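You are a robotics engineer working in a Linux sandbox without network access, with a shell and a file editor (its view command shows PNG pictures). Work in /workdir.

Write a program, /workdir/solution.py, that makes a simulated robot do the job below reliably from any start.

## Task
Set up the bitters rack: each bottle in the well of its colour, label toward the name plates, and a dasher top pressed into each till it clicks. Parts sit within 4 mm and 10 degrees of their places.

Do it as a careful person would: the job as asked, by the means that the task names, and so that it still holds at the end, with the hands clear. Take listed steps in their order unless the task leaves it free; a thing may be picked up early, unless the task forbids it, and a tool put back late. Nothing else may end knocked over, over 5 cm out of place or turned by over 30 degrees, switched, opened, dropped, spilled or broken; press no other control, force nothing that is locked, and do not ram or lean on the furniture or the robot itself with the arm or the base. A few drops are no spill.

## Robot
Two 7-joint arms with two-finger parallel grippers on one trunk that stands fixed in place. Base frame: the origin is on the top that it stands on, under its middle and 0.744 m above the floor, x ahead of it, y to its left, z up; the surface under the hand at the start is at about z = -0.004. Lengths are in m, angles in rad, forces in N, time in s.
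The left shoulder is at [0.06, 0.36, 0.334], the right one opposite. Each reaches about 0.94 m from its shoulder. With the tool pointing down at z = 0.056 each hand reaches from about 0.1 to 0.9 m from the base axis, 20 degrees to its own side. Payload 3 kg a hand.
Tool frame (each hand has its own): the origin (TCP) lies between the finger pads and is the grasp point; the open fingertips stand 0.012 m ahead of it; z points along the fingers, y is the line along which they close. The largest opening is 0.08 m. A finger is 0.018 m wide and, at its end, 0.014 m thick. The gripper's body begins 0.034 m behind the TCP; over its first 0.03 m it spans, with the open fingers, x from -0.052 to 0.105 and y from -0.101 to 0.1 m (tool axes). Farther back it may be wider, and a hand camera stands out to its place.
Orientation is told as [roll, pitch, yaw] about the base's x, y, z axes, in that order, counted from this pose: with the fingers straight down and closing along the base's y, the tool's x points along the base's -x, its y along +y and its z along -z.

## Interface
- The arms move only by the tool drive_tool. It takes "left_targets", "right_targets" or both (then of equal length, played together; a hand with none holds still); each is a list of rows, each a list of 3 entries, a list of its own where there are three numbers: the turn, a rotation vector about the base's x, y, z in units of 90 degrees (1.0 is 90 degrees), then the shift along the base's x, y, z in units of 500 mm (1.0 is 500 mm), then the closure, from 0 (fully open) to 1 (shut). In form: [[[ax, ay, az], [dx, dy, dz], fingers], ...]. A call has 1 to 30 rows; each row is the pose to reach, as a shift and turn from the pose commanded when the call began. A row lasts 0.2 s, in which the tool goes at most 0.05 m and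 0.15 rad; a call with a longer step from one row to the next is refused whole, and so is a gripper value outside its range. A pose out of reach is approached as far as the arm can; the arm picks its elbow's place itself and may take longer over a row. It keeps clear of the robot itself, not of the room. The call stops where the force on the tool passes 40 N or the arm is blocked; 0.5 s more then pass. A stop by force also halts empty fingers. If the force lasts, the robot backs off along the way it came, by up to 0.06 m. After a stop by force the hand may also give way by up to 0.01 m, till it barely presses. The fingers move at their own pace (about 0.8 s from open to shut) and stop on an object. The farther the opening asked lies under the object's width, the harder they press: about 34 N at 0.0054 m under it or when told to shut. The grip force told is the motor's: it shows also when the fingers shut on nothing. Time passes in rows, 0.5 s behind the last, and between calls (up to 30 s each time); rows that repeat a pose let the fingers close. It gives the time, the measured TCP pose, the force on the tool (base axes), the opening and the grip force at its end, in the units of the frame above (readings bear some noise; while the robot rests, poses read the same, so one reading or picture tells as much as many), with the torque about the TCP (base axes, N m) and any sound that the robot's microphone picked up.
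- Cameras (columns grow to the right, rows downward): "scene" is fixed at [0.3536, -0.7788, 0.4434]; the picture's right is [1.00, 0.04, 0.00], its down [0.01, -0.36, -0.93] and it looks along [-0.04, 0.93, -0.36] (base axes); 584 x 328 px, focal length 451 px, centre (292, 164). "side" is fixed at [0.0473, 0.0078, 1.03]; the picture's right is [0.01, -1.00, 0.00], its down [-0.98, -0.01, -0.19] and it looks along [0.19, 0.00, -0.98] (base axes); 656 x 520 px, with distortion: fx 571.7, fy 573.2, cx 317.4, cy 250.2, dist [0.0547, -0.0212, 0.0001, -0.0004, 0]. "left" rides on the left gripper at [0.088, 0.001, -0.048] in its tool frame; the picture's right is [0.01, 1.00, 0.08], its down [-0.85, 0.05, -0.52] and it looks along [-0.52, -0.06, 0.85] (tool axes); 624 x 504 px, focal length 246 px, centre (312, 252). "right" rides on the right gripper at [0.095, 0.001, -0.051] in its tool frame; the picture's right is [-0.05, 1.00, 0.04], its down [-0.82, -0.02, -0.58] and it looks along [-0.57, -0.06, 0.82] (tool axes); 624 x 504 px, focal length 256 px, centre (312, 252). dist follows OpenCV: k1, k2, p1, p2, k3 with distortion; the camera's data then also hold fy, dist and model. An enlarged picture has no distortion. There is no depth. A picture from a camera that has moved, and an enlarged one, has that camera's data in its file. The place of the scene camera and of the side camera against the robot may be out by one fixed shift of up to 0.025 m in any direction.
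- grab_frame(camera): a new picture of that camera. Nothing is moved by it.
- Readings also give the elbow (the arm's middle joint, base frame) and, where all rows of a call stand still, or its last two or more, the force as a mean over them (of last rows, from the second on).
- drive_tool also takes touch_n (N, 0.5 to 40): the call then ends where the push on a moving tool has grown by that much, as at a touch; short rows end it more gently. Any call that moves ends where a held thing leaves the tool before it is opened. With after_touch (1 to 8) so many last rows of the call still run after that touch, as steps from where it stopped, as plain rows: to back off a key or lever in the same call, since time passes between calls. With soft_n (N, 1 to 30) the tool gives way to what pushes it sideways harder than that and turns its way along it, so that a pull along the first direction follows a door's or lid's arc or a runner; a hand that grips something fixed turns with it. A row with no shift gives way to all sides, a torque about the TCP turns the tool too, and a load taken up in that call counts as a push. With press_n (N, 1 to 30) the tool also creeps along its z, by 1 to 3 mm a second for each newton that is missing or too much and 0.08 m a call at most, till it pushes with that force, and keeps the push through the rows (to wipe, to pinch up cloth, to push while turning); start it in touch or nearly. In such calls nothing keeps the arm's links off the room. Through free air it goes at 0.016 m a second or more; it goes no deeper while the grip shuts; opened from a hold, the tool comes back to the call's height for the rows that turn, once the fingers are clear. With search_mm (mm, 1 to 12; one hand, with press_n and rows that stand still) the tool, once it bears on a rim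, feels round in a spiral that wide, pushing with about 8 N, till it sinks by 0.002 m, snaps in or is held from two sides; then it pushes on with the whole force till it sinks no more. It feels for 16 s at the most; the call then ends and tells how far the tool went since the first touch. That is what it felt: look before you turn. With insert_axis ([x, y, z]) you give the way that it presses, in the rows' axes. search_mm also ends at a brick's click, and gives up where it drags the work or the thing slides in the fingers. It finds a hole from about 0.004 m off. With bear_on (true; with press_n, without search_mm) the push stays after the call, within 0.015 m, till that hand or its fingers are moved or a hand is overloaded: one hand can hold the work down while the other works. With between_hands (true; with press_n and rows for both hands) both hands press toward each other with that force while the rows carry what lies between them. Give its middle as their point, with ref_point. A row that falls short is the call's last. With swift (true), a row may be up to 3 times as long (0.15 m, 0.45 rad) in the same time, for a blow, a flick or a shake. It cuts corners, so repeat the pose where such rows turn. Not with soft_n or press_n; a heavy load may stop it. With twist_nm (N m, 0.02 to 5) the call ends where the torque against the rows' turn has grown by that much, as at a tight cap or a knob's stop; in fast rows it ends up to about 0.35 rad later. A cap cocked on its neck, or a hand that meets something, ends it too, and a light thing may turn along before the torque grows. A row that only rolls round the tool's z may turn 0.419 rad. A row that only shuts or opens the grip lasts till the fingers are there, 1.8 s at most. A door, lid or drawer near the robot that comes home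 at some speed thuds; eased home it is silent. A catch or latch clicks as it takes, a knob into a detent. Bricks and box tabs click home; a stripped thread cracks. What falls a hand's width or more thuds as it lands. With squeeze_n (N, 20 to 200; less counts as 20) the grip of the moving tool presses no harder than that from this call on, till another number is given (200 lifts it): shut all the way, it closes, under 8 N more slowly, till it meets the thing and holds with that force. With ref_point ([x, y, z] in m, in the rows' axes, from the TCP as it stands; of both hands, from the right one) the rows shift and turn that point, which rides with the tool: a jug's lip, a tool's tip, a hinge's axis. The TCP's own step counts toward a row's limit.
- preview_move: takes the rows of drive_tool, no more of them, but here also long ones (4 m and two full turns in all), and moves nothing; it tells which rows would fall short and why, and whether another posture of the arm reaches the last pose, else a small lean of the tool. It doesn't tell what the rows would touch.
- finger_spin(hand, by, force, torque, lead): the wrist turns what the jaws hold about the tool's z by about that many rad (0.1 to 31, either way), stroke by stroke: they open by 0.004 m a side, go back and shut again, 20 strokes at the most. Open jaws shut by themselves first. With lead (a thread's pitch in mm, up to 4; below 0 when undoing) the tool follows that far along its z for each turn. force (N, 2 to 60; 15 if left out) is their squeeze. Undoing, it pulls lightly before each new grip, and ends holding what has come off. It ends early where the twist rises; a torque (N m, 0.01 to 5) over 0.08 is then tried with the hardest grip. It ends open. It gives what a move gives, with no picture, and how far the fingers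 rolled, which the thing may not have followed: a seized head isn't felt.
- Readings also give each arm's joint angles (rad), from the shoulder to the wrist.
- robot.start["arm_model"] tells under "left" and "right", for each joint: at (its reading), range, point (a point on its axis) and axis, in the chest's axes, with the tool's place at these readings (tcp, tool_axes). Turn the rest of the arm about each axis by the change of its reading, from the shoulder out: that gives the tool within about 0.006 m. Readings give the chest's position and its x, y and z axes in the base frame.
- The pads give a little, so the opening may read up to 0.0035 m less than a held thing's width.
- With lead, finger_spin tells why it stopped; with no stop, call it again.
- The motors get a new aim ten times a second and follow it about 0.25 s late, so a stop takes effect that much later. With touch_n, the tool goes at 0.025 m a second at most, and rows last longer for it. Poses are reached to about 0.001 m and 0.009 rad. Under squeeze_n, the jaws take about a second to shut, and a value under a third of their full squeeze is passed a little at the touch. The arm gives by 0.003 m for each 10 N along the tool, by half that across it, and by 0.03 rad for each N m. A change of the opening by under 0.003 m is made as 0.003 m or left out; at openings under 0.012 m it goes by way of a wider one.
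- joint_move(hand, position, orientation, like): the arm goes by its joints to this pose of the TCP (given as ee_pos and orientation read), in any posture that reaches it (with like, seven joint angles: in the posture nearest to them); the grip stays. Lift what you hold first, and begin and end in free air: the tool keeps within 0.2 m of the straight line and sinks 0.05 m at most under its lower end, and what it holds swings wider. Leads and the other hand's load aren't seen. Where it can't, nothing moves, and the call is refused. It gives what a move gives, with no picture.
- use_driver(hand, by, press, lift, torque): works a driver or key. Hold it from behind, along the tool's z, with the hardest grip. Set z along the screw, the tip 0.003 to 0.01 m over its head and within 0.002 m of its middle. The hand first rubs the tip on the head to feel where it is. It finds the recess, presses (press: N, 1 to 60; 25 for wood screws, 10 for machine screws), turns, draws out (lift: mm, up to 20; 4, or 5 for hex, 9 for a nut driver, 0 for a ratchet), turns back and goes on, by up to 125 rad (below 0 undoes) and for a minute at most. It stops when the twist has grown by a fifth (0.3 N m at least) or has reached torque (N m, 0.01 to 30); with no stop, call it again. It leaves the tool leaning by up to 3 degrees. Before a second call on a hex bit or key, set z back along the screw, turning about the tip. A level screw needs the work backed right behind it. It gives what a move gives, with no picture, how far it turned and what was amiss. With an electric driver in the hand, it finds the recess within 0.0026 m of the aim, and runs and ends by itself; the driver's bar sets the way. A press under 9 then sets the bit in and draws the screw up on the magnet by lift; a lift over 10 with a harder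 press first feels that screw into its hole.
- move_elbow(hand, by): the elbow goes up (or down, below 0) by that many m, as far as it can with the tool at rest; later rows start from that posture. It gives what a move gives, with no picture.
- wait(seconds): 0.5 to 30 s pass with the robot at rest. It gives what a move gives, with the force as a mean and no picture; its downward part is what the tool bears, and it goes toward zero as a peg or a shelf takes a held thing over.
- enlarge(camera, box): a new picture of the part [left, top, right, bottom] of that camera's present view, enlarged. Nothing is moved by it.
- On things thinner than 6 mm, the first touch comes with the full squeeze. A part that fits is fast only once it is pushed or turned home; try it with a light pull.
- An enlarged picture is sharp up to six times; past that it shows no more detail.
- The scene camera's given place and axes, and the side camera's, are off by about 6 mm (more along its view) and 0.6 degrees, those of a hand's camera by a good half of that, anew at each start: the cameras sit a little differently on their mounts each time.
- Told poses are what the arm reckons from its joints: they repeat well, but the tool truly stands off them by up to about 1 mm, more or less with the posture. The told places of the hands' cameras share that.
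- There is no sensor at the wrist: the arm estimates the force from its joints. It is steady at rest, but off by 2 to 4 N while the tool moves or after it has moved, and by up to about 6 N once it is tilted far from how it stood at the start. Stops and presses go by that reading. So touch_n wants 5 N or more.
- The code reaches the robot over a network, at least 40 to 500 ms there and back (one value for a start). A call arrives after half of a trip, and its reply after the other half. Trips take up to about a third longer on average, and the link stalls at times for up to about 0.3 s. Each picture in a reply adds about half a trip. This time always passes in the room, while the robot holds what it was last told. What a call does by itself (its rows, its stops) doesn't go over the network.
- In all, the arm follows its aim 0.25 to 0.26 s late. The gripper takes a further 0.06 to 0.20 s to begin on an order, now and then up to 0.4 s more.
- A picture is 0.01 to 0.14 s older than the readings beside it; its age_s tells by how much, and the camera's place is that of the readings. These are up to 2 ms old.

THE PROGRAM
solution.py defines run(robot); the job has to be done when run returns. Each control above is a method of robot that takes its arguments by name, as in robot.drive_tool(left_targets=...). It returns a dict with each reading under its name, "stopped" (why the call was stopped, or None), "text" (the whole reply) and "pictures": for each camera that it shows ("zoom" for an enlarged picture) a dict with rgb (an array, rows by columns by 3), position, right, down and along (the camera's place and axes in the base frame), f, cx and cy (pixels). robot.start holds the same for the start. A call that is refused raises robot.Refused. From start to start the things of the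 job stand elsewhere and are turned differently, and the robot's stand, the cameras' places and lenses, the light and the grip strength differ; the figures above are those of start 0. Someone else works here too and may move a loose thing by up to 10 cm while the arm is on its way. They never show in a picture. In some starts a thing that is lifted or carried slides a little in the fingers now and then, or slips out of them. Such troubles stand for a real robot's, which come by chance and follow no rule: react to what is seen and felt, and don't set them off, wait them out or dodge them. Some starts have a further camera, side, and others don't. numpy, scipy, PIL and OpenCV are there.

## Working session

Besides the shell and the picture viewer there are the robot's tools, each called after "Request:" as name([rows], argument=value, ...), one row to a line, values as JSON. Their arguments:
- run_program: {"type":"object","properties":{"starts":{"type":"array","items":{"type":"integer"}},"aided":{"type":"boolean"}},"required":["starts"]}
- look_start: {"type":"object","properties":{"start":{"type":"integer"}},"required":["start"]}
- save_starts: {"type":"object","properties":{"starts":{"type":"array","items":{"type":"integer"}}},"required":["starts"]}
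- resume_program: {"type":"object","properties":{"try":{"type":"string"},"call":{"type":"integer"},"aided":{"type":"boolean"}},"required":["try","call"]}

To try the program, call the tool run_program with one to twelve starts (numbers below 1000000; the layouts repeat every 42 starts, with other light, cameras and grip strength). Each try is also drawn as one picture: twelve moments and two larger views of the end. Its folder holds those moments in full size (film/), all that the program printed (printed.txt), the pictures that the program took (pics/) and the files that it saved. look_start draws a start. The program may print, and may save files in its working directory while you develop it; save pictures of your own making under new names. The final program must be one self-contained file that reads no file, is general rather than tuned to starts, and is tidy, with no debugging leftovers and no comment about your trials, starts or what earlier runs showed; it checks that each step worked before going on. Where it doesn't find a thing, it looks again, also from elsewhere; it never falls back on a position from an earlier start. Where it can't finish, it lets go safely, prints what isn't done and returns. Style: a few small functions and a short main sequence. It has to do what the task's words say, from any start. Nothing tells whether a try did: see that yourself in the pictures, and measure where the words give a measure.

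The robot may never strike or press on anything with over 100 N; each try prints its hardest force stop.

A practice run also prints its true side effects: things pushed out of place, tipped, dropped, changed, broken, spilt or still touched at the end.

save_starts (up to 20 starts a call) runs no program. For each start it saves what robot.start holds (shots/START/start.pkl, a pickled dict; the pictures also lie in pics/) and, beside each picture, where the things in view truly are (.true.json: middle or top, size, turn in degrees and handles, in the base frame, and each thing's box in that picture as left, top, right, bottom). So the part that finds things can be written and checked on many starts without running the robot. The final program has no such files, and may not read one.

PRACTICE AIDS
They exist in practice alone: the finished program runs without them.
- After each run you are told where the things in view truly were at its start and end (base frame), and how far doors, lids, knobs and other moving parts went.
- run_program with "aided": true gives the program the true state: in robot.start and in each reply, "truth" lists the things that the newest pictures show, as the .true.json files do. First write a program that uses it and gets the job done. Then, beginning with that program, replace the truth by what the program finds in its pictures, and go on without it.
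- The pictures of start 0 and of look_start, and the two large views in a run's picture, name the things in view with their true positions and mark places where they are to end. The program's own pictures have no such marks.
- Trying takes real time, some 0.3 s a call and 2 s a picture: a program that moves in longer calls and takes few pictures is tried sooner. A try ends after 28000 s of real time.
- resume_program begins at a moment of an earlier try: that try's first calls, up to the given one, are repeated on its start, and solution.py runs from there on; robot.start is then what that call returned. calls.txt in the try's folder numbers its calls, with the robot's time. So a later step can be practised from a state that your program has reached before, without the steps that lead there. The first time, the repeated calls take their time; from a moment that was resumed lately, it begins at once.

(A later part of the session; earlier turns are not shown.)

Request:
run_program(starts=[0], aided=true)

```text
start 0: the program crashed; ended at 566 s after 278 calls; force stops 0; side effects: none; picture: runs/009_start0/film.png
truly, at the start (base frame, m): bitters rack middle [0.403, -0.018, 0.015], turned -103.0 degrees; orange bitters bottle middle [0.324, 0.339, 0.048], turned -173.0 degrees; celery bitters bottle middle [0.239, -0.256, 0.048], turned -32.0 degrees; cherry bitters bottle middle [0.1, 0.078, 0.048], turned -80.0 degrees; lemon bitters bottle middle [0.377, 0.228, 0.048], turned -62.0 degrees; lavender bitters bottle middle [0.012, -0.129, 0.048], turned 47.0 degrees; dasher top middle [0.262, 0.102, 0.007], turned 40.0 degrees; dasher top middle [0.187, 0.195, 0.007], turned 89.0 degrees; dasher top middle [0.159, 0.118, 0.007], turned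 -92.0 degrees; dasher top middle [0.087, -0.072, 0.007], turned -158.0 degrees; dasher top middle [0.285, -0.062, 0.007], turned 73.0 degrees; leaflet middle [0.59, -0.052, 0.134], turned -99.0 degrees
truly, at the end (base frame, m): bitters rack middle [0.403, -0.018, 0.015], turned -103.0 degrees; orange bitters bottle middle [0.447, 0.115, 0.061], turned -104.0 degrees; celery bitters bottle middle [0.431, 0.047, 0.061], turned -103.0 degrees; cherry bitters bottle middle [0.1, 0.078, 0.048], turned -80.0 degrees; lemon bitters bottle middle [0.377, 0.228, 0.048], turned -62.0 degrees; lavender bitters bottle middle [0.012, -0.129, 0.048], turned 47.0 degrees; dasher top middle [0.262, 0.102, 0.007], turned 40.0 degrees; dasher top middle [0.187, 0.195, 0.007], turned 89.0 degrees; dasher top middle [0.159, 0.118, 0.007], turned -92.0 degrees; dasher top middle [0.087, -0.072, 0.007], turned -158.0 degrees; dasher top middle [0.285, -0.062, 0.007], turned 73.0 degrees
thing moved {'hand': 'right', 'position': [-0.434, 0.024, 0.695], 'orientation': [-1.162, -0.75, 2.417], 'like': [0.382, -1.329, 0.954, 1.278, 0.506, 1.338, -0.016]} [0.206, -0.843, 0.243, 0.946, -0.368, 2.08, -0.775]
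SETBACK it found no way there; nothing moved
SETBACK the right arm has no clear way
  REFUSED joint_move it found no way there; nothing moved {'hand': 'left', 'position': [-0.003, 0.111, 0.898], 'orientation': [1.804, -0.396, -2.999], 'like': [2.076, -1.089, 0.017, 2.154, -1.323, 0.758, -0.106]} [2.051, -0.497, 0.454, 1.965, -0.906, 0.641, 0.145]
SETBACK it found no way there; nothing moved
  ! 277 565.4 joint_move left  {'posture': ([1.49, -1.1, 0.58, 1.86, -0.6, 0.42, -0.06], [1.857, -0.88, 0.571, 1.801, -1.155, 0.672, 0.215])}
  REFUSED joint_move it found no way there; nothing moved {'hand': 'left', 'position': [-0.025, 0.045, 0.916], 'orientation': [1.518, -0.745, -2.546], 'like': [1.421, -0.835, 0.33, 1.829, -0.779, 0.937, 0.028]} [1.857, -0.88, 0.571, 1.801, -1.155, 0.672, 0.215]
real 435 cpu 105
Traceback (most recent call last):
  File "solution.py", line 883, in run
    try: _run(SPY)
         ~~~~^^^^^
  File "solution.py", line 848, in run
    travel(world, world.arms[0], world.arms[0].rest)
    ~~~~~~^^^^^^^^^^^^^^^^^^^^^^^^^^^^^^^^^^^^^^^^^^
  File "solution.py", line 433, in travel
    follow(mover, posture)
    ~~~~~~^^^^^^^^^^^^^^^^
  File "solution.py", line 421, in follow
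    follow(arm, (arm.joints + posture) / 2)
    ~~~~~~^^^^^^^^^^^^^^^^^^^^^^^^^^^^^^^^^
  File "solution.py", line 421, in follow
    follow(arm, (arm.joints + posture) / 2)
    ~~~~~~^^^^^^^^^^^^^^^^^^^^^^^^^^^^^^^^^
  File "solution.py", line 424, in follow
    arm.swing(posture)
    ~~~~~~~~~^^^^^^^^^
  File "solution.py", line 270, in swing
    reply = self.robot.joint_move(hand=self.name, position=goal[:3, 3].tolist(),
  File "solution.py", line 859, in call
    try: r=getattr(s.r,n)(**k)
           ~~~~~~~~~~~~~~^^^^^
Refused: it found no way there; nothing moved
```

```bash
cd /workdir; ls; ls dev runs; wc -l dev/*.py
```

```text
dev
pics
runs
shots
solution.py
start0
view
dev:
cam.py
debug.py
kin.py
off2.py
offplan.py
p1_geo.py
p2_arm.py
p3_plan.py
p4_aided.py
p4_look.py
p5_job.py
plotlay.py
sheet.py
show.py
truth.py

runs:
004_start0
005_start0
006_start0
007_start0
008_start0
009_start0
   20 dev/cam.py
   36 dev/debug.py
   59 dev/kin.py
   20 dev/off2.py
   36 dev/offplan.py
  151 dev/p1_geo.py
  165 dev/p2_arm.py
  222 dev/p3_plan.py
   56 dev/p4_aided.py
   56 dev/p4_look.py
  199 dev/p5_job.py
   21 dev/plotlay.py
   15 dev/sheet.py
    9 dev/show.py
   16 dev/truth.py
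 1081 total
```

```bash
cd /workdir/dev; cat p1_geo.py p2_arm.py
```

```text
"""Sets up the bitters rack: each bottle into its well, then a dasher top pressed into each.

The hand cameras find the parts by fitting their outlines. A bottle is carried by its neck.
A top is picked with the hand tilted, stood in a neck, and pressed home with the fingertips.
"""
from dataclasses import dataclass, field, replace
from itertools import product

import cv2
import numpy as np
from numpy.linalg import inv, norm
from scipy import ndimage
from scipy.optimize import least_squares
from scipy.sparse.csgraph import dijkstra
from scipy.spatial.transform import Rotation

X, Y, UP = np.eye(3)
DOWNWARD = np.diag([-1.0, 1.0, -1.0, 1.0])
FLAVOURS = ("orange", "celery", "cherry", "lemon", "lavender")
RNG = np.random.default_rng(0)


class Setback(Exception):
    """A step went otherwise than planned, so the table has to be looked at again."""


# ---------------------------------------------------------------- geometry

def frame(shift=(0, 0, 0), turn=(0, 0, 0)):
    """The pose with this position and this rotation vector."""
    pose = np.eye(4)
    pose[:3, :3] = Rotation.from_rotvec(turn).as_matrix()
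    pose[:3, 3] = shift
    return pose


def spin(axis, degrees):
    return frame(turn=axis * np.radians(degrees))


def raised(pose, height):
    return frame(UP * height) @ pose


def carried(pose, points):
    """Points given in a pose, or in a stack of poses, as the outer frame has them."""
    return points @ np.swapaxes(pose[..., :3, :3], -1, -2) + pose[..., None, :3, 3]


def turn_between(start, end):
    return Rotation.from_matrix(end[..., :3, :3] @ np.swapaxes(start[..., :3, :3], -1, -2)).as_rotvec()


def lying(position, heading):
    """The pose of a thing on its side: its z points along the heading, its x up."""
    return frame(position, UP * heading) @ spin(Y, 90) @ spin(UP, 180)


def grid(*axes):
    return np.array(list(product(*axes)), float)


class Part:
    """A convex piece, lofted through rounded rectangles (z, half x, half y, radius) in mm."""

    def __init__(self, *sections, at=np.eye(4)):
        sections = np.array(sections) / 1000
        angles = np.radians([quarter + step for quarter in range(0, 360, 90) for step in range(0, 91, 15)])
        corners = np.repeat([[1, 1], [-1, 1], [-1, -1], [1, -1]], 7, axis=0)
        rings = [np.c_[corners * [hx - r, hy - r] + r * np.c_[np.cos(angles), np.sin(angles)], np.full(28, z)]
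                 for z, hx, hy, r in sections]
        self.points = carried(at, np.unique(np.vstack(rings).round(6), axis=0))
        low, high = sections[[0, -1], 0]
        widest = sections[sections[:, 1].argmax()]
        self.half, self.radius = np.r_[widest[1:3], (high - low) / 2], widest[3]
        self.to_middle = inv(at @ frame(UP * (low + high) / 2))

    def distance(self, points):
        """How far the points are from the piece's bounding prism."""
        out = np.maximum(abs(carried(self.to_middle, points)) - self.half + [self.radius, self.radius, 0], 0)
        return np.hypot(np.maximum(np.hypot(out[..., 0], out[..., 1]) - self.radius, 0), out[..., 2])


def turned(*profile, at=np.eye(4)):
    return Part(*[(z, r, r, r) for z, r in profile], at=at)


def slab(half_x, half_y, low, high, at=np.eye(4)):
    return Part((low, half_x, half_y, 0), (high, half_x, half_y, 0), at=at)


# Shapes at their nominal size. Labels and name plates lie toward a shape's -y.
TOP = [turned((-19, 4.8), (-17.5, 5.6), (-7.5, 6.1)), turned((-7.5, 11), (3, 11), (5, 4)), turned((4, 3.2), (19, 1.9))]
BOTTLE = [Part((0, 20, 20, 5), (72, 20, 20, 5), (86, 10, 10, 10)), turned((86, 10.2), (104, 10.2))]
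RACK = [slab(175, 49, 0, 38)]
PLATES = [slab(27.2, 11, 38, 38.2, frame([0.07 * k, -0.032, 0])) for k in range(-2, 3)]
WELLS = np.array([[0.07 * k, 0.0124, 0.013] for k in range(-2, 3)])
LEAFLET = [slab(217, 1, 0, 325, spin(X, -32)), slab(100, 50, 0, 150, frame(Y * 0.15))]
BLOCK = [slab(106, 21, 0, 16)]
BLOCK_ON_EDGE = [slab(106, 8, 0, 42)]
COLLAR_RADIUS, SPOUT_TIP, NECK_GRIP, TOP_SEAT = 0.011, 0.019, 0.099, 0.126

ROBOT_BODY = [turned((-10, 55), (100, 55)), slab(95, 30, 98, 125, frame(X * -0.025)),
              turned((0, 25), (900, 25), at=frame([-0.005, 0, 0.12]) @ spin(Y, -11.5))]
ROBOT_BODY += [part for y in (0.36, -0.36) for part in (
    turned((-10, 70), (60, 70), at=frame([0.06, y, 0])), turned((60, 62), (280, 62), at=frame([0.06, y, 0])),
    slab(88, 92, -10, 20, frame([-0.018, y, 0])), slab(75, 72, 20, 100, frame([-0.01, y, 0])))]
TABLE = [slab(2000, 2000, -100, 0)]


@dataclass(eq=False)
class Thing:
    """Something on the table, and the room that the hands leave around it."""
    name: str
    parts: list
    pose: np.ndarray
    size: float = 1.0
    margin: float = 0.003
    known: bool = False

    @property
    def place(self):
        return self.pose[:3, 3]

    @property
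    def upright(self):
        return self.pose[2, 2] > 0.9

    def point(self, local):
        return carried(self.pose, np.atleast_2d(local) * self.size).reshape(np.shape(local))

    def distance(self, points):
        local = carried(inv(self.pose), points) / self.size
        return self.size * np.min([part.distance(local) for part in self.parts], axis=0)


def crowding(centres, radii, things, reach):
    """For each set of spheres, a cost for coming near the things; infinite inside their margins."""
    middle = centres.mean(axis=1)
    bulk = (norm(centres - middle[:, None], axis=2) + radii).max(axis=1)
    cost = np.zeros(len(centres))
    for thing in things:
        near = thing.distance(middle) < bulk + thing.margin + 3 * reach
        cost[near] += gap_cost((thing.distance(centres[near]) - radii).min(axis=1) - thing.margin, reach)
    return cost


def gap_cost(gap, reach):
    return np.where(gap > 0, np.exp(-abs(gap) / reach), np.inf)


# ---------------------------------------------------------------- the arms

LINK_RADII = np.array([60, 60, 60, 60, 60, 57, 57, 58, 58, 58, 45, 36, 36, 60, 52, 50, 50, 47]) / 1000
PALM = np.array([(x, y, -41, 7) for x in (-14, 0, 14) for y in range(-96, 97, 12)]) / 1000
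CASING = np.array([(0, y, -57, 23) for y in range(-80, 81, 20)] + [(0, y, -82, 31) for y in range(-72, 73, 24)]
                  + [(-41, 0, -58, 16), (-41, 0, -73, 16), (45, 0, -90, 12), (70, 0, -78, 14),
                     (30, 60, -125, 32), (0, -82, -115, 25)]) / 1000
FINGER = np.array([(x, y, z, 3) for x in (-6, 0, 6) for y in (3, 11) for z in (-5, 2, 9)]
                  + [(0, 14, -16, 9), (0, 17, -26, 11)]) / 1000


class Arm:
    """One arm: its kinematics, its shape as spheres, and the commands that move it."""

    def __init__(self, robot, name):
        self.robot, self.name, self.side = robot, name, 1 if name == "left" else -1
        self.reading, self.held, self.closure = robot.start, None, 0.0
        model, chest = robot.start["arm_model"][name], np.array(robot.start["chest position"])
        self.zero, (self.low, self.high) = np.array(model["at"]), np.array(model["range"]).T
        self.points, self.axes = model["point"] + chest, model["axis"] / norm(model["axis"], axis=1)[:, None]
        self.tool = frame(model["tcp"] + chest, Rotation.from_matrix(np.transpose(model["tool_axes"])).as_rotvec())
        self.lens = robot.start["pictures"][name]
        self.mount = inv(self.pose) @ camera_pose(self.lens)
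        self.mount_error = np.zeros(6)
        self.aim = self.pose
        self.rest = self.joints

    @property
    def pose(self):
        turn = Rotation.from_euler("xyz", self.reading[self.name + "_orientation"]).as_rotvec()
        return frame(self.reading[self.name + "_ee_pos"], turn) @ DOWNWARD

    @property
    def joints(self):
        return np.array(self.reading[self.name + "_joint angles"])

    @property
    def width(self):
        return self.reading[self.name + "_width"]

    def chain(self, postures):
        """The tool's pose and each joint's point and axis, for each posture."""
        pose = np.tile(np.eye(4), (len(postures), 1, 1))
        step, points, axes = pose.copy(), [], []
        for angle, point, axis in zip((postures - self.zero).T, self.points, self.axes):
            points.append(pose[:, :3] @ np.r_[point, 1])
            axes.append(pose[:, :3, :3] @ axis)
            step[:, :3, :3] = Rotation.from_rotvec(angle[:, None] * axis).as_matrix()
            step[:, :3, 3] = point - step[:, :3, :3] @ point
            pose = pose @ step
        return pose @ self.tool, np.stack(points, 1), np.stack(axes, 1)

    def solve(self, goals, postures, rounds=30):
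        """Postures that reach the goals, found from these seeds, and which of them succeed."""
        middle, half = (self.high + self.low) / 2, (self.high - self.low) / 2
        stops = np.where(half < 2, half - 0.05, np.pi)
        for left in range(rounds, 0, -1):
            pose, points, axes = self.chain(postures)
            error = np.c_[(goals - pose)[:, :3, 3], 0.3 * turn_between(pose, goals)]
            rates = np.concatenate([np.cross(axes, pose[:, None, :3, 3] - points), 0.3 * axes], 2)
            jacobian = rates.transpose(0, 2, 1)
            ease = -0.15 * (left > 8) * ((postures - middle) / half)[..., None] ** 9
            push = np.linalg.solve(jacobian @ rates + 2e-4 * np.eye(6), error[..., None] - jacobian @ ease)
            step = (rates @ push + ease)[..., 0]
            postures = postures + step / np.maximum(1, abs(step).max(axis=1, keepdims=True) / 0.5)
            postures = middle + np.clip((postures - middle + np.pi) % (2 * np.pi) - np.pi, -stops, stops)
        return postures, (norm(error, axis=1) < 5e-4) & (self.slack(postures) > 0.049)

    def slack(self, postures):
        return np.minimum(postures - self.low, self.high - postures).min(axis=1)

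    def links(self, postures):
        """The tool's poses and the centres of the links' spheres, from the shoulder to the flange."""
        pose, points, axes = self.chain(postures)
        _, shoulder, upper, elbow, _, wrist, flange = points.transpose(1, 0, 2)
        _, lift, _, bend, fore, tilt, _ = axes.transpose(1, 0, 2)
        centres = [shoulder + d * lift for d in (-0.07, 0.07)]
        centres += [shoulder + k * (upper - shoulder) for k in (0.35, 0.55, 0.78)]
        centres += [elbow + d * bend for d in (-0.055, 0.055)]
        centres += [wrist + back * self.side * fore + out * tilt for back, out in (
            (0.33, 0), (0.28, 0), (0.23, 0), (0.18, 0.045), (0.125, 0.08), (0.07, 0.09), (0, 0.07), (0, 0))]
        centres += [flange - back * pose[:, :3, 2] for back in (0.14, 0.09, 0.035)]
        return pose, np.stack(centres, 1)

    def casing(self):
        return np.vstack([CASING, np.r_[self.mount[:3] @ [0, 0, -0.012, 1], 0.024]])

    def hand(self, opening):
        """The hand as spheres (x, y, z, radius) in the tool's frame."""
        finger = FINGER + [0, opening / 2, 0, 0]
        return np.vstack([PALM, self.casing(), finger, finger * [1, -1, 1, 1]])

    def note(self, reply, goal):
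        """Takes in a reply, and makes sure that what was held still is."""
        self.reading = reply
        arrived = not reply["stopped"] and norm((goal - self.pose)[:3, 3]) < 0.004
        self.aim = goal if arrived else self.pose
        if self.held and self.width < 0.008:
            lost, self.held = self.held, None
            raise Setback(f"the {lost.name} left the fingers")
        return arrived

    def drive(self, goal, step=0.025, **options):
        """Moves the tool straight to the goal; tells whether it got there."""
        shift, turn = (goal - self.aim)[:3, 3], turn_between(self.aim, goal)
        count = min(30, int(max(norm(shift) / step, norm(turn) / 0.1)) + 1)
        rows = [[(turn * k / (np.pi / 2)).tolist(), (shift * k / 0.5).tolist(), self.closure]
                for k in np.arange(1, count + 1) / count]
        return self.note(self.robot.drive_tool(**{self.name + "_targets": rows}, **options), goal)

    def grip(self, opening):
        self.closure = 1 - opening / 0.08
        self.drive(self.aim)

    def swing(self, posture):
        """Moves by the joints to the posture."""
        goal = self.chain(posture[None])[0][0]
        angles = Rotation.from_matrix((goal @ DOWNWARD)[:3, :3]).as_euler("xyz")
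        reply = self.robot.joint_move(hand=self.name, position=goal[:3, 3].tolist(),
                                      orientation=angles.tolist(), like=posture.tolist())
        self.note(reply, goal)
        if reply["stopped"]:
            raise Setback(reply["stopped"])


def camera_pose(picture):
    axes = np.transpose([picture["right"], picture["down"], picture["along"]])
    return frame(picture["position"], Rotation.from_matrix(axes).as_rotvec())


@dataclass
class World:
    """What is known of the table. Bottles are kept by flavour, and so are the tops that stand in them."""
    arms: list
    rack: Thing = None
    fixtures: list = field(default_factory=list)
    bottles: dict = field(default_factory=dict)
    loose_tops: list = field(default_factory=list)
    racked: set = field(default_factory=set)
    topped: set = field(default_factory=set)
    clicked: set = field(default_factory=set)

    @property
    def height(self):
        return self.rack.place[2] if self.rack else 0.0

    def well(self, flavour):
        """Where that bottle is to stand."""
        return self.rack.pose @ frame(WELLS[FLAVOURS.index(flavour)] * self.rack.size)

    def seated_top(self, flavour):
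        bottle = self.bottles[flavour]
        return Thing("top", TOP, bottle.pose @ frame(UP * TOP_SEAT * bottle.size), bottle.size)

    def things(self):
        tops = self.loose_tops + [self.seated_top(flavour) for flavour in self.topped]
        return [thing for thing in (self.rack, *self.fixtures, *self.bottles.values(), *tops) if thing]

    def obstacles(self, but=None):
        skipped = [but] + [arm.held for arm in self.arms]
        return [thing for thing in self.things() if thing not in skipped] + [
            Thing("robot", ROBOT_BODY, np.eye(4), margin=0.008),
            Thing("table", TABLE, frame(UP * self.height), margin=0.001)]
```

```bash
cd /workdir/dev; cat p3_plan.py
```

```text
# ---------------------------------------------------------------- planning

HOVER = 0.045


def posture_cost(world, arm, postures, things, other_at_rest=True):
    """A cost for links near things, near the other arm, or near each other."""
    pose, links = arm.links(postures)
    other = next(each for each in world.arms if each is not arm)
    other_pose, other_links = other.links((other.rest if other_at_rest else other.joints)[None])
    mine = np.concatenate([links, carried(pose, arm.casing()[:, :3])], 1)
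    theirs = np.concatenate([other_links, carried(other_pose, other.casing()[:, :3])], 1)
    radii = np.r_[LINK_RADII, arm.casing()[:, 3]]

    def gap(first, spheres, second):
        apart = norm(mine[:, first, None] - spheres[:, None, second], axis=3)
        return (apart - radii[first, None] - radii[second]).min(axis=(1, 2))

    return (crowding(links[:, 4:], LINK_RADII[4:] + 0.012, things, 0.025)
            + gap_cost(gap(slice(4, None), theirs, slice(None)) - 0.025, 0.025)
            + gap_cost(gap(slice(13, None), mine, slice(0, 5)) - 0.015, 0.015)
            + gap_cost(gap(slice(18, None), mine, slice(7, 13)) - 0.005, 0.01))


def reach(world, arm, goals, hovers, costs, things, opening=0.08, room=0.008):
    """For each tool pose, entered from its hover: what that costs, and the best posture at the hover."""
    hand = arm.hand(opening)
    for poses, weight in ((goals, 2.5), (hovers, 0.5)):
        costs = costs + weight * crowding(carried(poses, hand[:, :3]), hand[:, 3], things, room)
    best = np.argsort(costs + RNG.uniform(0, 1.0, len(goals)))[:min(120, np.isfinite(costs).sum())]
    result, postures = np.full(len(goals), np.inf), np.zeros((len(goals), 7))
    if len(best) == 0:
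        return result, postures
    index = np.repeat(best, min(80, 1200 // len(best)))
    seeds = RNG.uniform([-1, -0.6, -1, 1.6, -1.5, 0.2, -3.6], [1, 0.9, 1, 2.7, 1.5, 1.9, 2.0], (len(index), 7))
    wrists = goals[index, :3] @ [0, 0, -0.2, 1] - arm.points[0]
    seeds[:, 0] += np.arctan2(wrists[:, 1], wrists[:, 0]) * arm.axes[0, 2]
    low, solved = arm.solve(goals[index], seeds)
    high, lifted = arm.solve(hovers[index], low, rounds=5)
    for k, cost in zip(*rate_postures(world, arm, low, high, solved & lifted, things)):
        if costs[index[k]] + cost < result[index[k]]:
            result[index[k]], postures[index[k]] = costs[index[k]] + cost, high[k]
    return result, postures


def rate_postures(world, arm, low, high, solved, things):
    """Prefers postures with room, away from the joints' ends, with the elbow up, and near the present one."""
    usable = np.flatnonzero(solved & (abs(high - low).max(axis=1) < 0.45))
    if len(usable) == 0:
        return [], []
    low, high = low[usable], high[usable]
    cost = posture_cost(world, arm, low, things) + posture_cost(world, arm, high, things)
    cost += 2 * np.exp(-np.minimum(arm.slack(low), arm.slack(high)) / 0.12) + 2 * abs(high - low).max(axis=1)
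    cost += 2 * (0.66 - arm.chain(low)[1][:, 3, 2]) + 0.1 * (norm(high - arm.joints, axis=1) + abs(high[:, 4]))
    return usable, cost


def leg_cost(world, arm, start, end, spheres, things):
    """What a straight move of the joints costs: its length, weighted by how near it passes things."""
    length = abs(end - start).max()
    postures = np.linspace(start, end, int(length / 0.06) + 4)[1:-1]
    near = crowding(carried(arm.chain(postures)[0], spheres[:, :3]), spheres[:, 3], things, 0.025)
    if np.isinf(near).any():
        return np.inf
    return 0.3 + length * (1 + np.mean(12 * near + 3 * posture_cost(world, arm, postures, things, False)))


def moving_spheres(arm):
    """The hand and what it holds."""
    spheres = arm.hand(arm.width)
    if arm.held:
        load = arm.held.point(np.vstack([part.points[::3] for part in arm.held.parts]))
        spheres = np.vstack([spheres, np.c_[load, np.full(len(load), 0.004)]])
    return spheres


def route(world, arm, goal):
    """Postures that lead clear of everything to the goal, over raised and, if need be, random ones."""
    things, spheres, ends = world.obstacles(), moving_spheres(arm), np.array([arm.joints, goal])
    nodes = list(ends)
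    for height in (0.06, 0.14, 0.26):
        postures, solved = arm.solve(raised(arm.chain(ends)[0], height), ends, rounds=14)
        nodes += list(postures[solved])
    costs = np.zeros((80, 80))
    for _ in range(5):
        for i, j in zip(*np.triu_indices(len(nodes), 1)):
            costs[i, j] = costs[i, j] or leg_cost(world, arm, nodes[i], nodes[j], spheres, things)
        total, before = dijkstra(costs, directed=False, indices=0, return_predecessors=True)
        if np.isfinite(total[1]):
            path = [1]
            while before[path[0]] != 0:
                path.insert(0, before[path[0]])
            return [nodes[k] for k in path]
        spare = RNG.dirichlet([1, 1, 1], 200) @ [*ends, arm.rest] + RNG.normal(0, 0.4, (200, 7))
        free = (arm.slack(spare) > 0.1) & (arm.chain(spare)[0][:, 2, 3] > 0.3)
        nodes += list(spare[free & (posture_cost(world, arm, spare, things) < 0.5)][:8])
    raise Setback(f"the {arm.name} arm has no clear way")


def follow(arm, posture):
    """Swings to the posture, in pieces short enough for the tool to go nearly straight."""
    way = arm.chain(np.linspace(arm.joints, posture, 9))[0][:, :3, 3]
    bulge = norm(way - np.linspace(way[0], way[-1], 9), axis=1).max()
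    if bulge > 0.1 or way[:, 2].min() < way[[0, -1], 2].min() - 0.025:
        follow(arm, (arm.joints + posture) / 2)
        follow(arm, posture)
    else:
        arm.swing(posture)


def travel(world, arm, goal):
    """Takes the arm to a posture, after sending the other one to its rest."""
    for mover in sorted(world.arms, key=lambda each: each is arm):
        target = goal if mover is arm else mover.rest
        if abs(mover.joints - target).max() > (0.01 if mover is arm else 0.2):
            for posture in route(world, mover, target):
                follow(mover, posture)


@dataclass
class Grips:
    """Ways to hold a thing: the tool's poses and their hovers in the thing's frame, and their costs."""
    poses: np.ndarray
    hovers: np.ndarray
    costs: np.ndarray
    opening: float


@dataclass
class Pick:
    """How one hand picks a thing up, so that it can also put it where it belongs."""
    cost: float
    thing: Thing
    arm: Arm
    grip: np.ndarray
    hover: np.ndarray
    opening: float
    posture: np.ndarray


def cheapest(picks):
    return min((pick for pick in picks if pick and np.isfinite(pick.cost)), key=lambda pick: pick.cost, default=None)


def plan_pick(world, thing, families, places=(), place_costs=0.0):
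    """The best pick with one of the grips that also reaches one of the places, if any are given; or None."""
    things, picks = world.obstacles(but=thing), []
    for arm, grips in product(world.arms, families):
        costs, postures = reach(world, arm, thing.pose @ grips.poses, thing.pose @ grips.hovers,
                                grips.costs, things, grips.opening)
        usable = np.argsort(costs)[:min(np.isfinite(costs).sum(), 3 + 1500 // (1 + len(places)))]
        if len(usable) == 0:
            continue
        costs = costs[usable, None]
        if len(places):
            goals = (np.array(places) @ grips.poses[usable, None]).reshape(-1, 4, 4)
            costs = (costs + np.zeros(len(places)) + place_costs).ravel()
            costs = reach(world, arm, goals, raised(goals, HOVER), costs, things, grips.opening)[0]
        k = usable[costs.reshape(len(usable), -1).min(axis=1).argmin()]
        picks.append(Pick(costs.min(), thing, arm, grips.poses[k], grips.hovers[k], grips.opening, postures[k]))
    return cheapest(picks)


def neck_grips(bottle):
    """Grips round a bottle's neck, from any side; the straighter the better."""
    ways = grid(range(0, 360, 15), (-50, -30, -15, 0, 15, 30, 45))
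    poses = np.array([frame(UP * (NECK_GRIP * bottle.size + abs(tilt) * 5e-5)) @ spin(UP, turn) @ spin(Y, tilt) @ DOWNWARD
                      for turn, tilt in ways])
    return Grips(poses, frame(bottle.pose[2, :3] * HOVER) @ poses, abs(ways[:, 1]) / 20, 0.042)


def top_grips(top, ways, costs, width):
    """Grips on a lying top, each (turn, tilt), with the fingertips just off the table."""
    poses, tips = [], grid((-0.009, 0.009), [0], [0.012])
    for turn, tilt in ways:
        pose = spin(X, turn) @ spin(Y, 90 - tilt) @ spin(X, 180)
        poses.append(frame(X * (0.0025 - COLLAR_RADIUS * top.size - carried(pose, tips)[:, 0].min())) @ pose)
    return Grips(np.array(poses), poses @ frame(-UP * HOVER), costs, width + 0.011)


def setting_grips(top):
    """Grips on the collar, leaning so far toward the spout that the top can be stood in a neck."""
    ways = grid([0], (45, 37, 28))
    return top_grips(top, ways, (45 - ways[:, 1]) / 30, 2 * COLLAR_RADIUS * top.size)


def shifting_grips(top):
    """Grips for laying a top elsewhere: best across its collar, else from end to end, else slantwise."""
    ways = grid(range(0, 360, 15), (-15, 0, 10, 20, 30, 38, 45))
    slant = abs((ways[:, 0] + 90) % 180 - 90)
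    costs, across = np.interp(slant, [0, 30, 60, 90], [0, 2.5, 2.5, 1]) + abs(ways[:, 1]) / 90, slant < 20
    return [top_grips(top, ways[across], costs[across], 2 * COLLAR_RADIUS * top.size),
            top_grips(top, ways[~across], costs[~across], 2 * SPOUT_TIP * top.size)]


def seats(world, flavours):
    """The (flavour, pose) pairs in which a top can stand in those bottles."""
    return [(flavour, world.seated_top(flavour).pose @ spin(UP, turn)) for flavour in flavours for turn in range(0, 360, 10)]


def handy_spots(world, top, flavours):
    """Poses on the free table, with costs, from which a top can be set into one of those bottles."""
    things, grips = world.obstacles(but=top), setting_grips(top)
    places = grid(np.arange(0.16, 0.46, 0.03), np.arange(-0.33, 0.34, 0.03), [world.height + COLLAR_RADIUS * top.size])
    places = places[np.min([thing.distance(places) for thing in things if thing.parts is not TABLE], axis=0) > 0.045]
    spots = np.array([lying(place, heading) for place in places for heading in RNG.uniform(0, 2 * np.pi, 5)])
    goals, costs = np.array([pose for _, pose in seats(world, flavours)]) @ grips.poses[0], np.inf
    for arm in world.arms:
        setting = reach(world, arm, goals, raised(goals, HOVER), 0, things, grips.opening)[0].min()
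        picking = reach(world, arm, spots @ grips.poses[0], spots @ grips.hovers[0], 0, things, room=0.02)[0]
        costs = np.minimum(costs, setting + picking)
    return spots[np.isfinite(costs)], costs[np.isfinite(costs)]


def lookout(arm, eye, target, across):
    """The tool's pose that puts its camera at the eye, looking at the target, the picture's right near `across`."""
    along = (np.array(target) - eye) / norm(np.array(target) - eye)
    down = np.cross(along, across) / norm(np.cross(along, across))
    camera = camera_pose({"position": eye, "right": np.cross(down, along), "down": down, "along": along})
    return camera @ spin(X, -10) @ inv(arm.mount)
```

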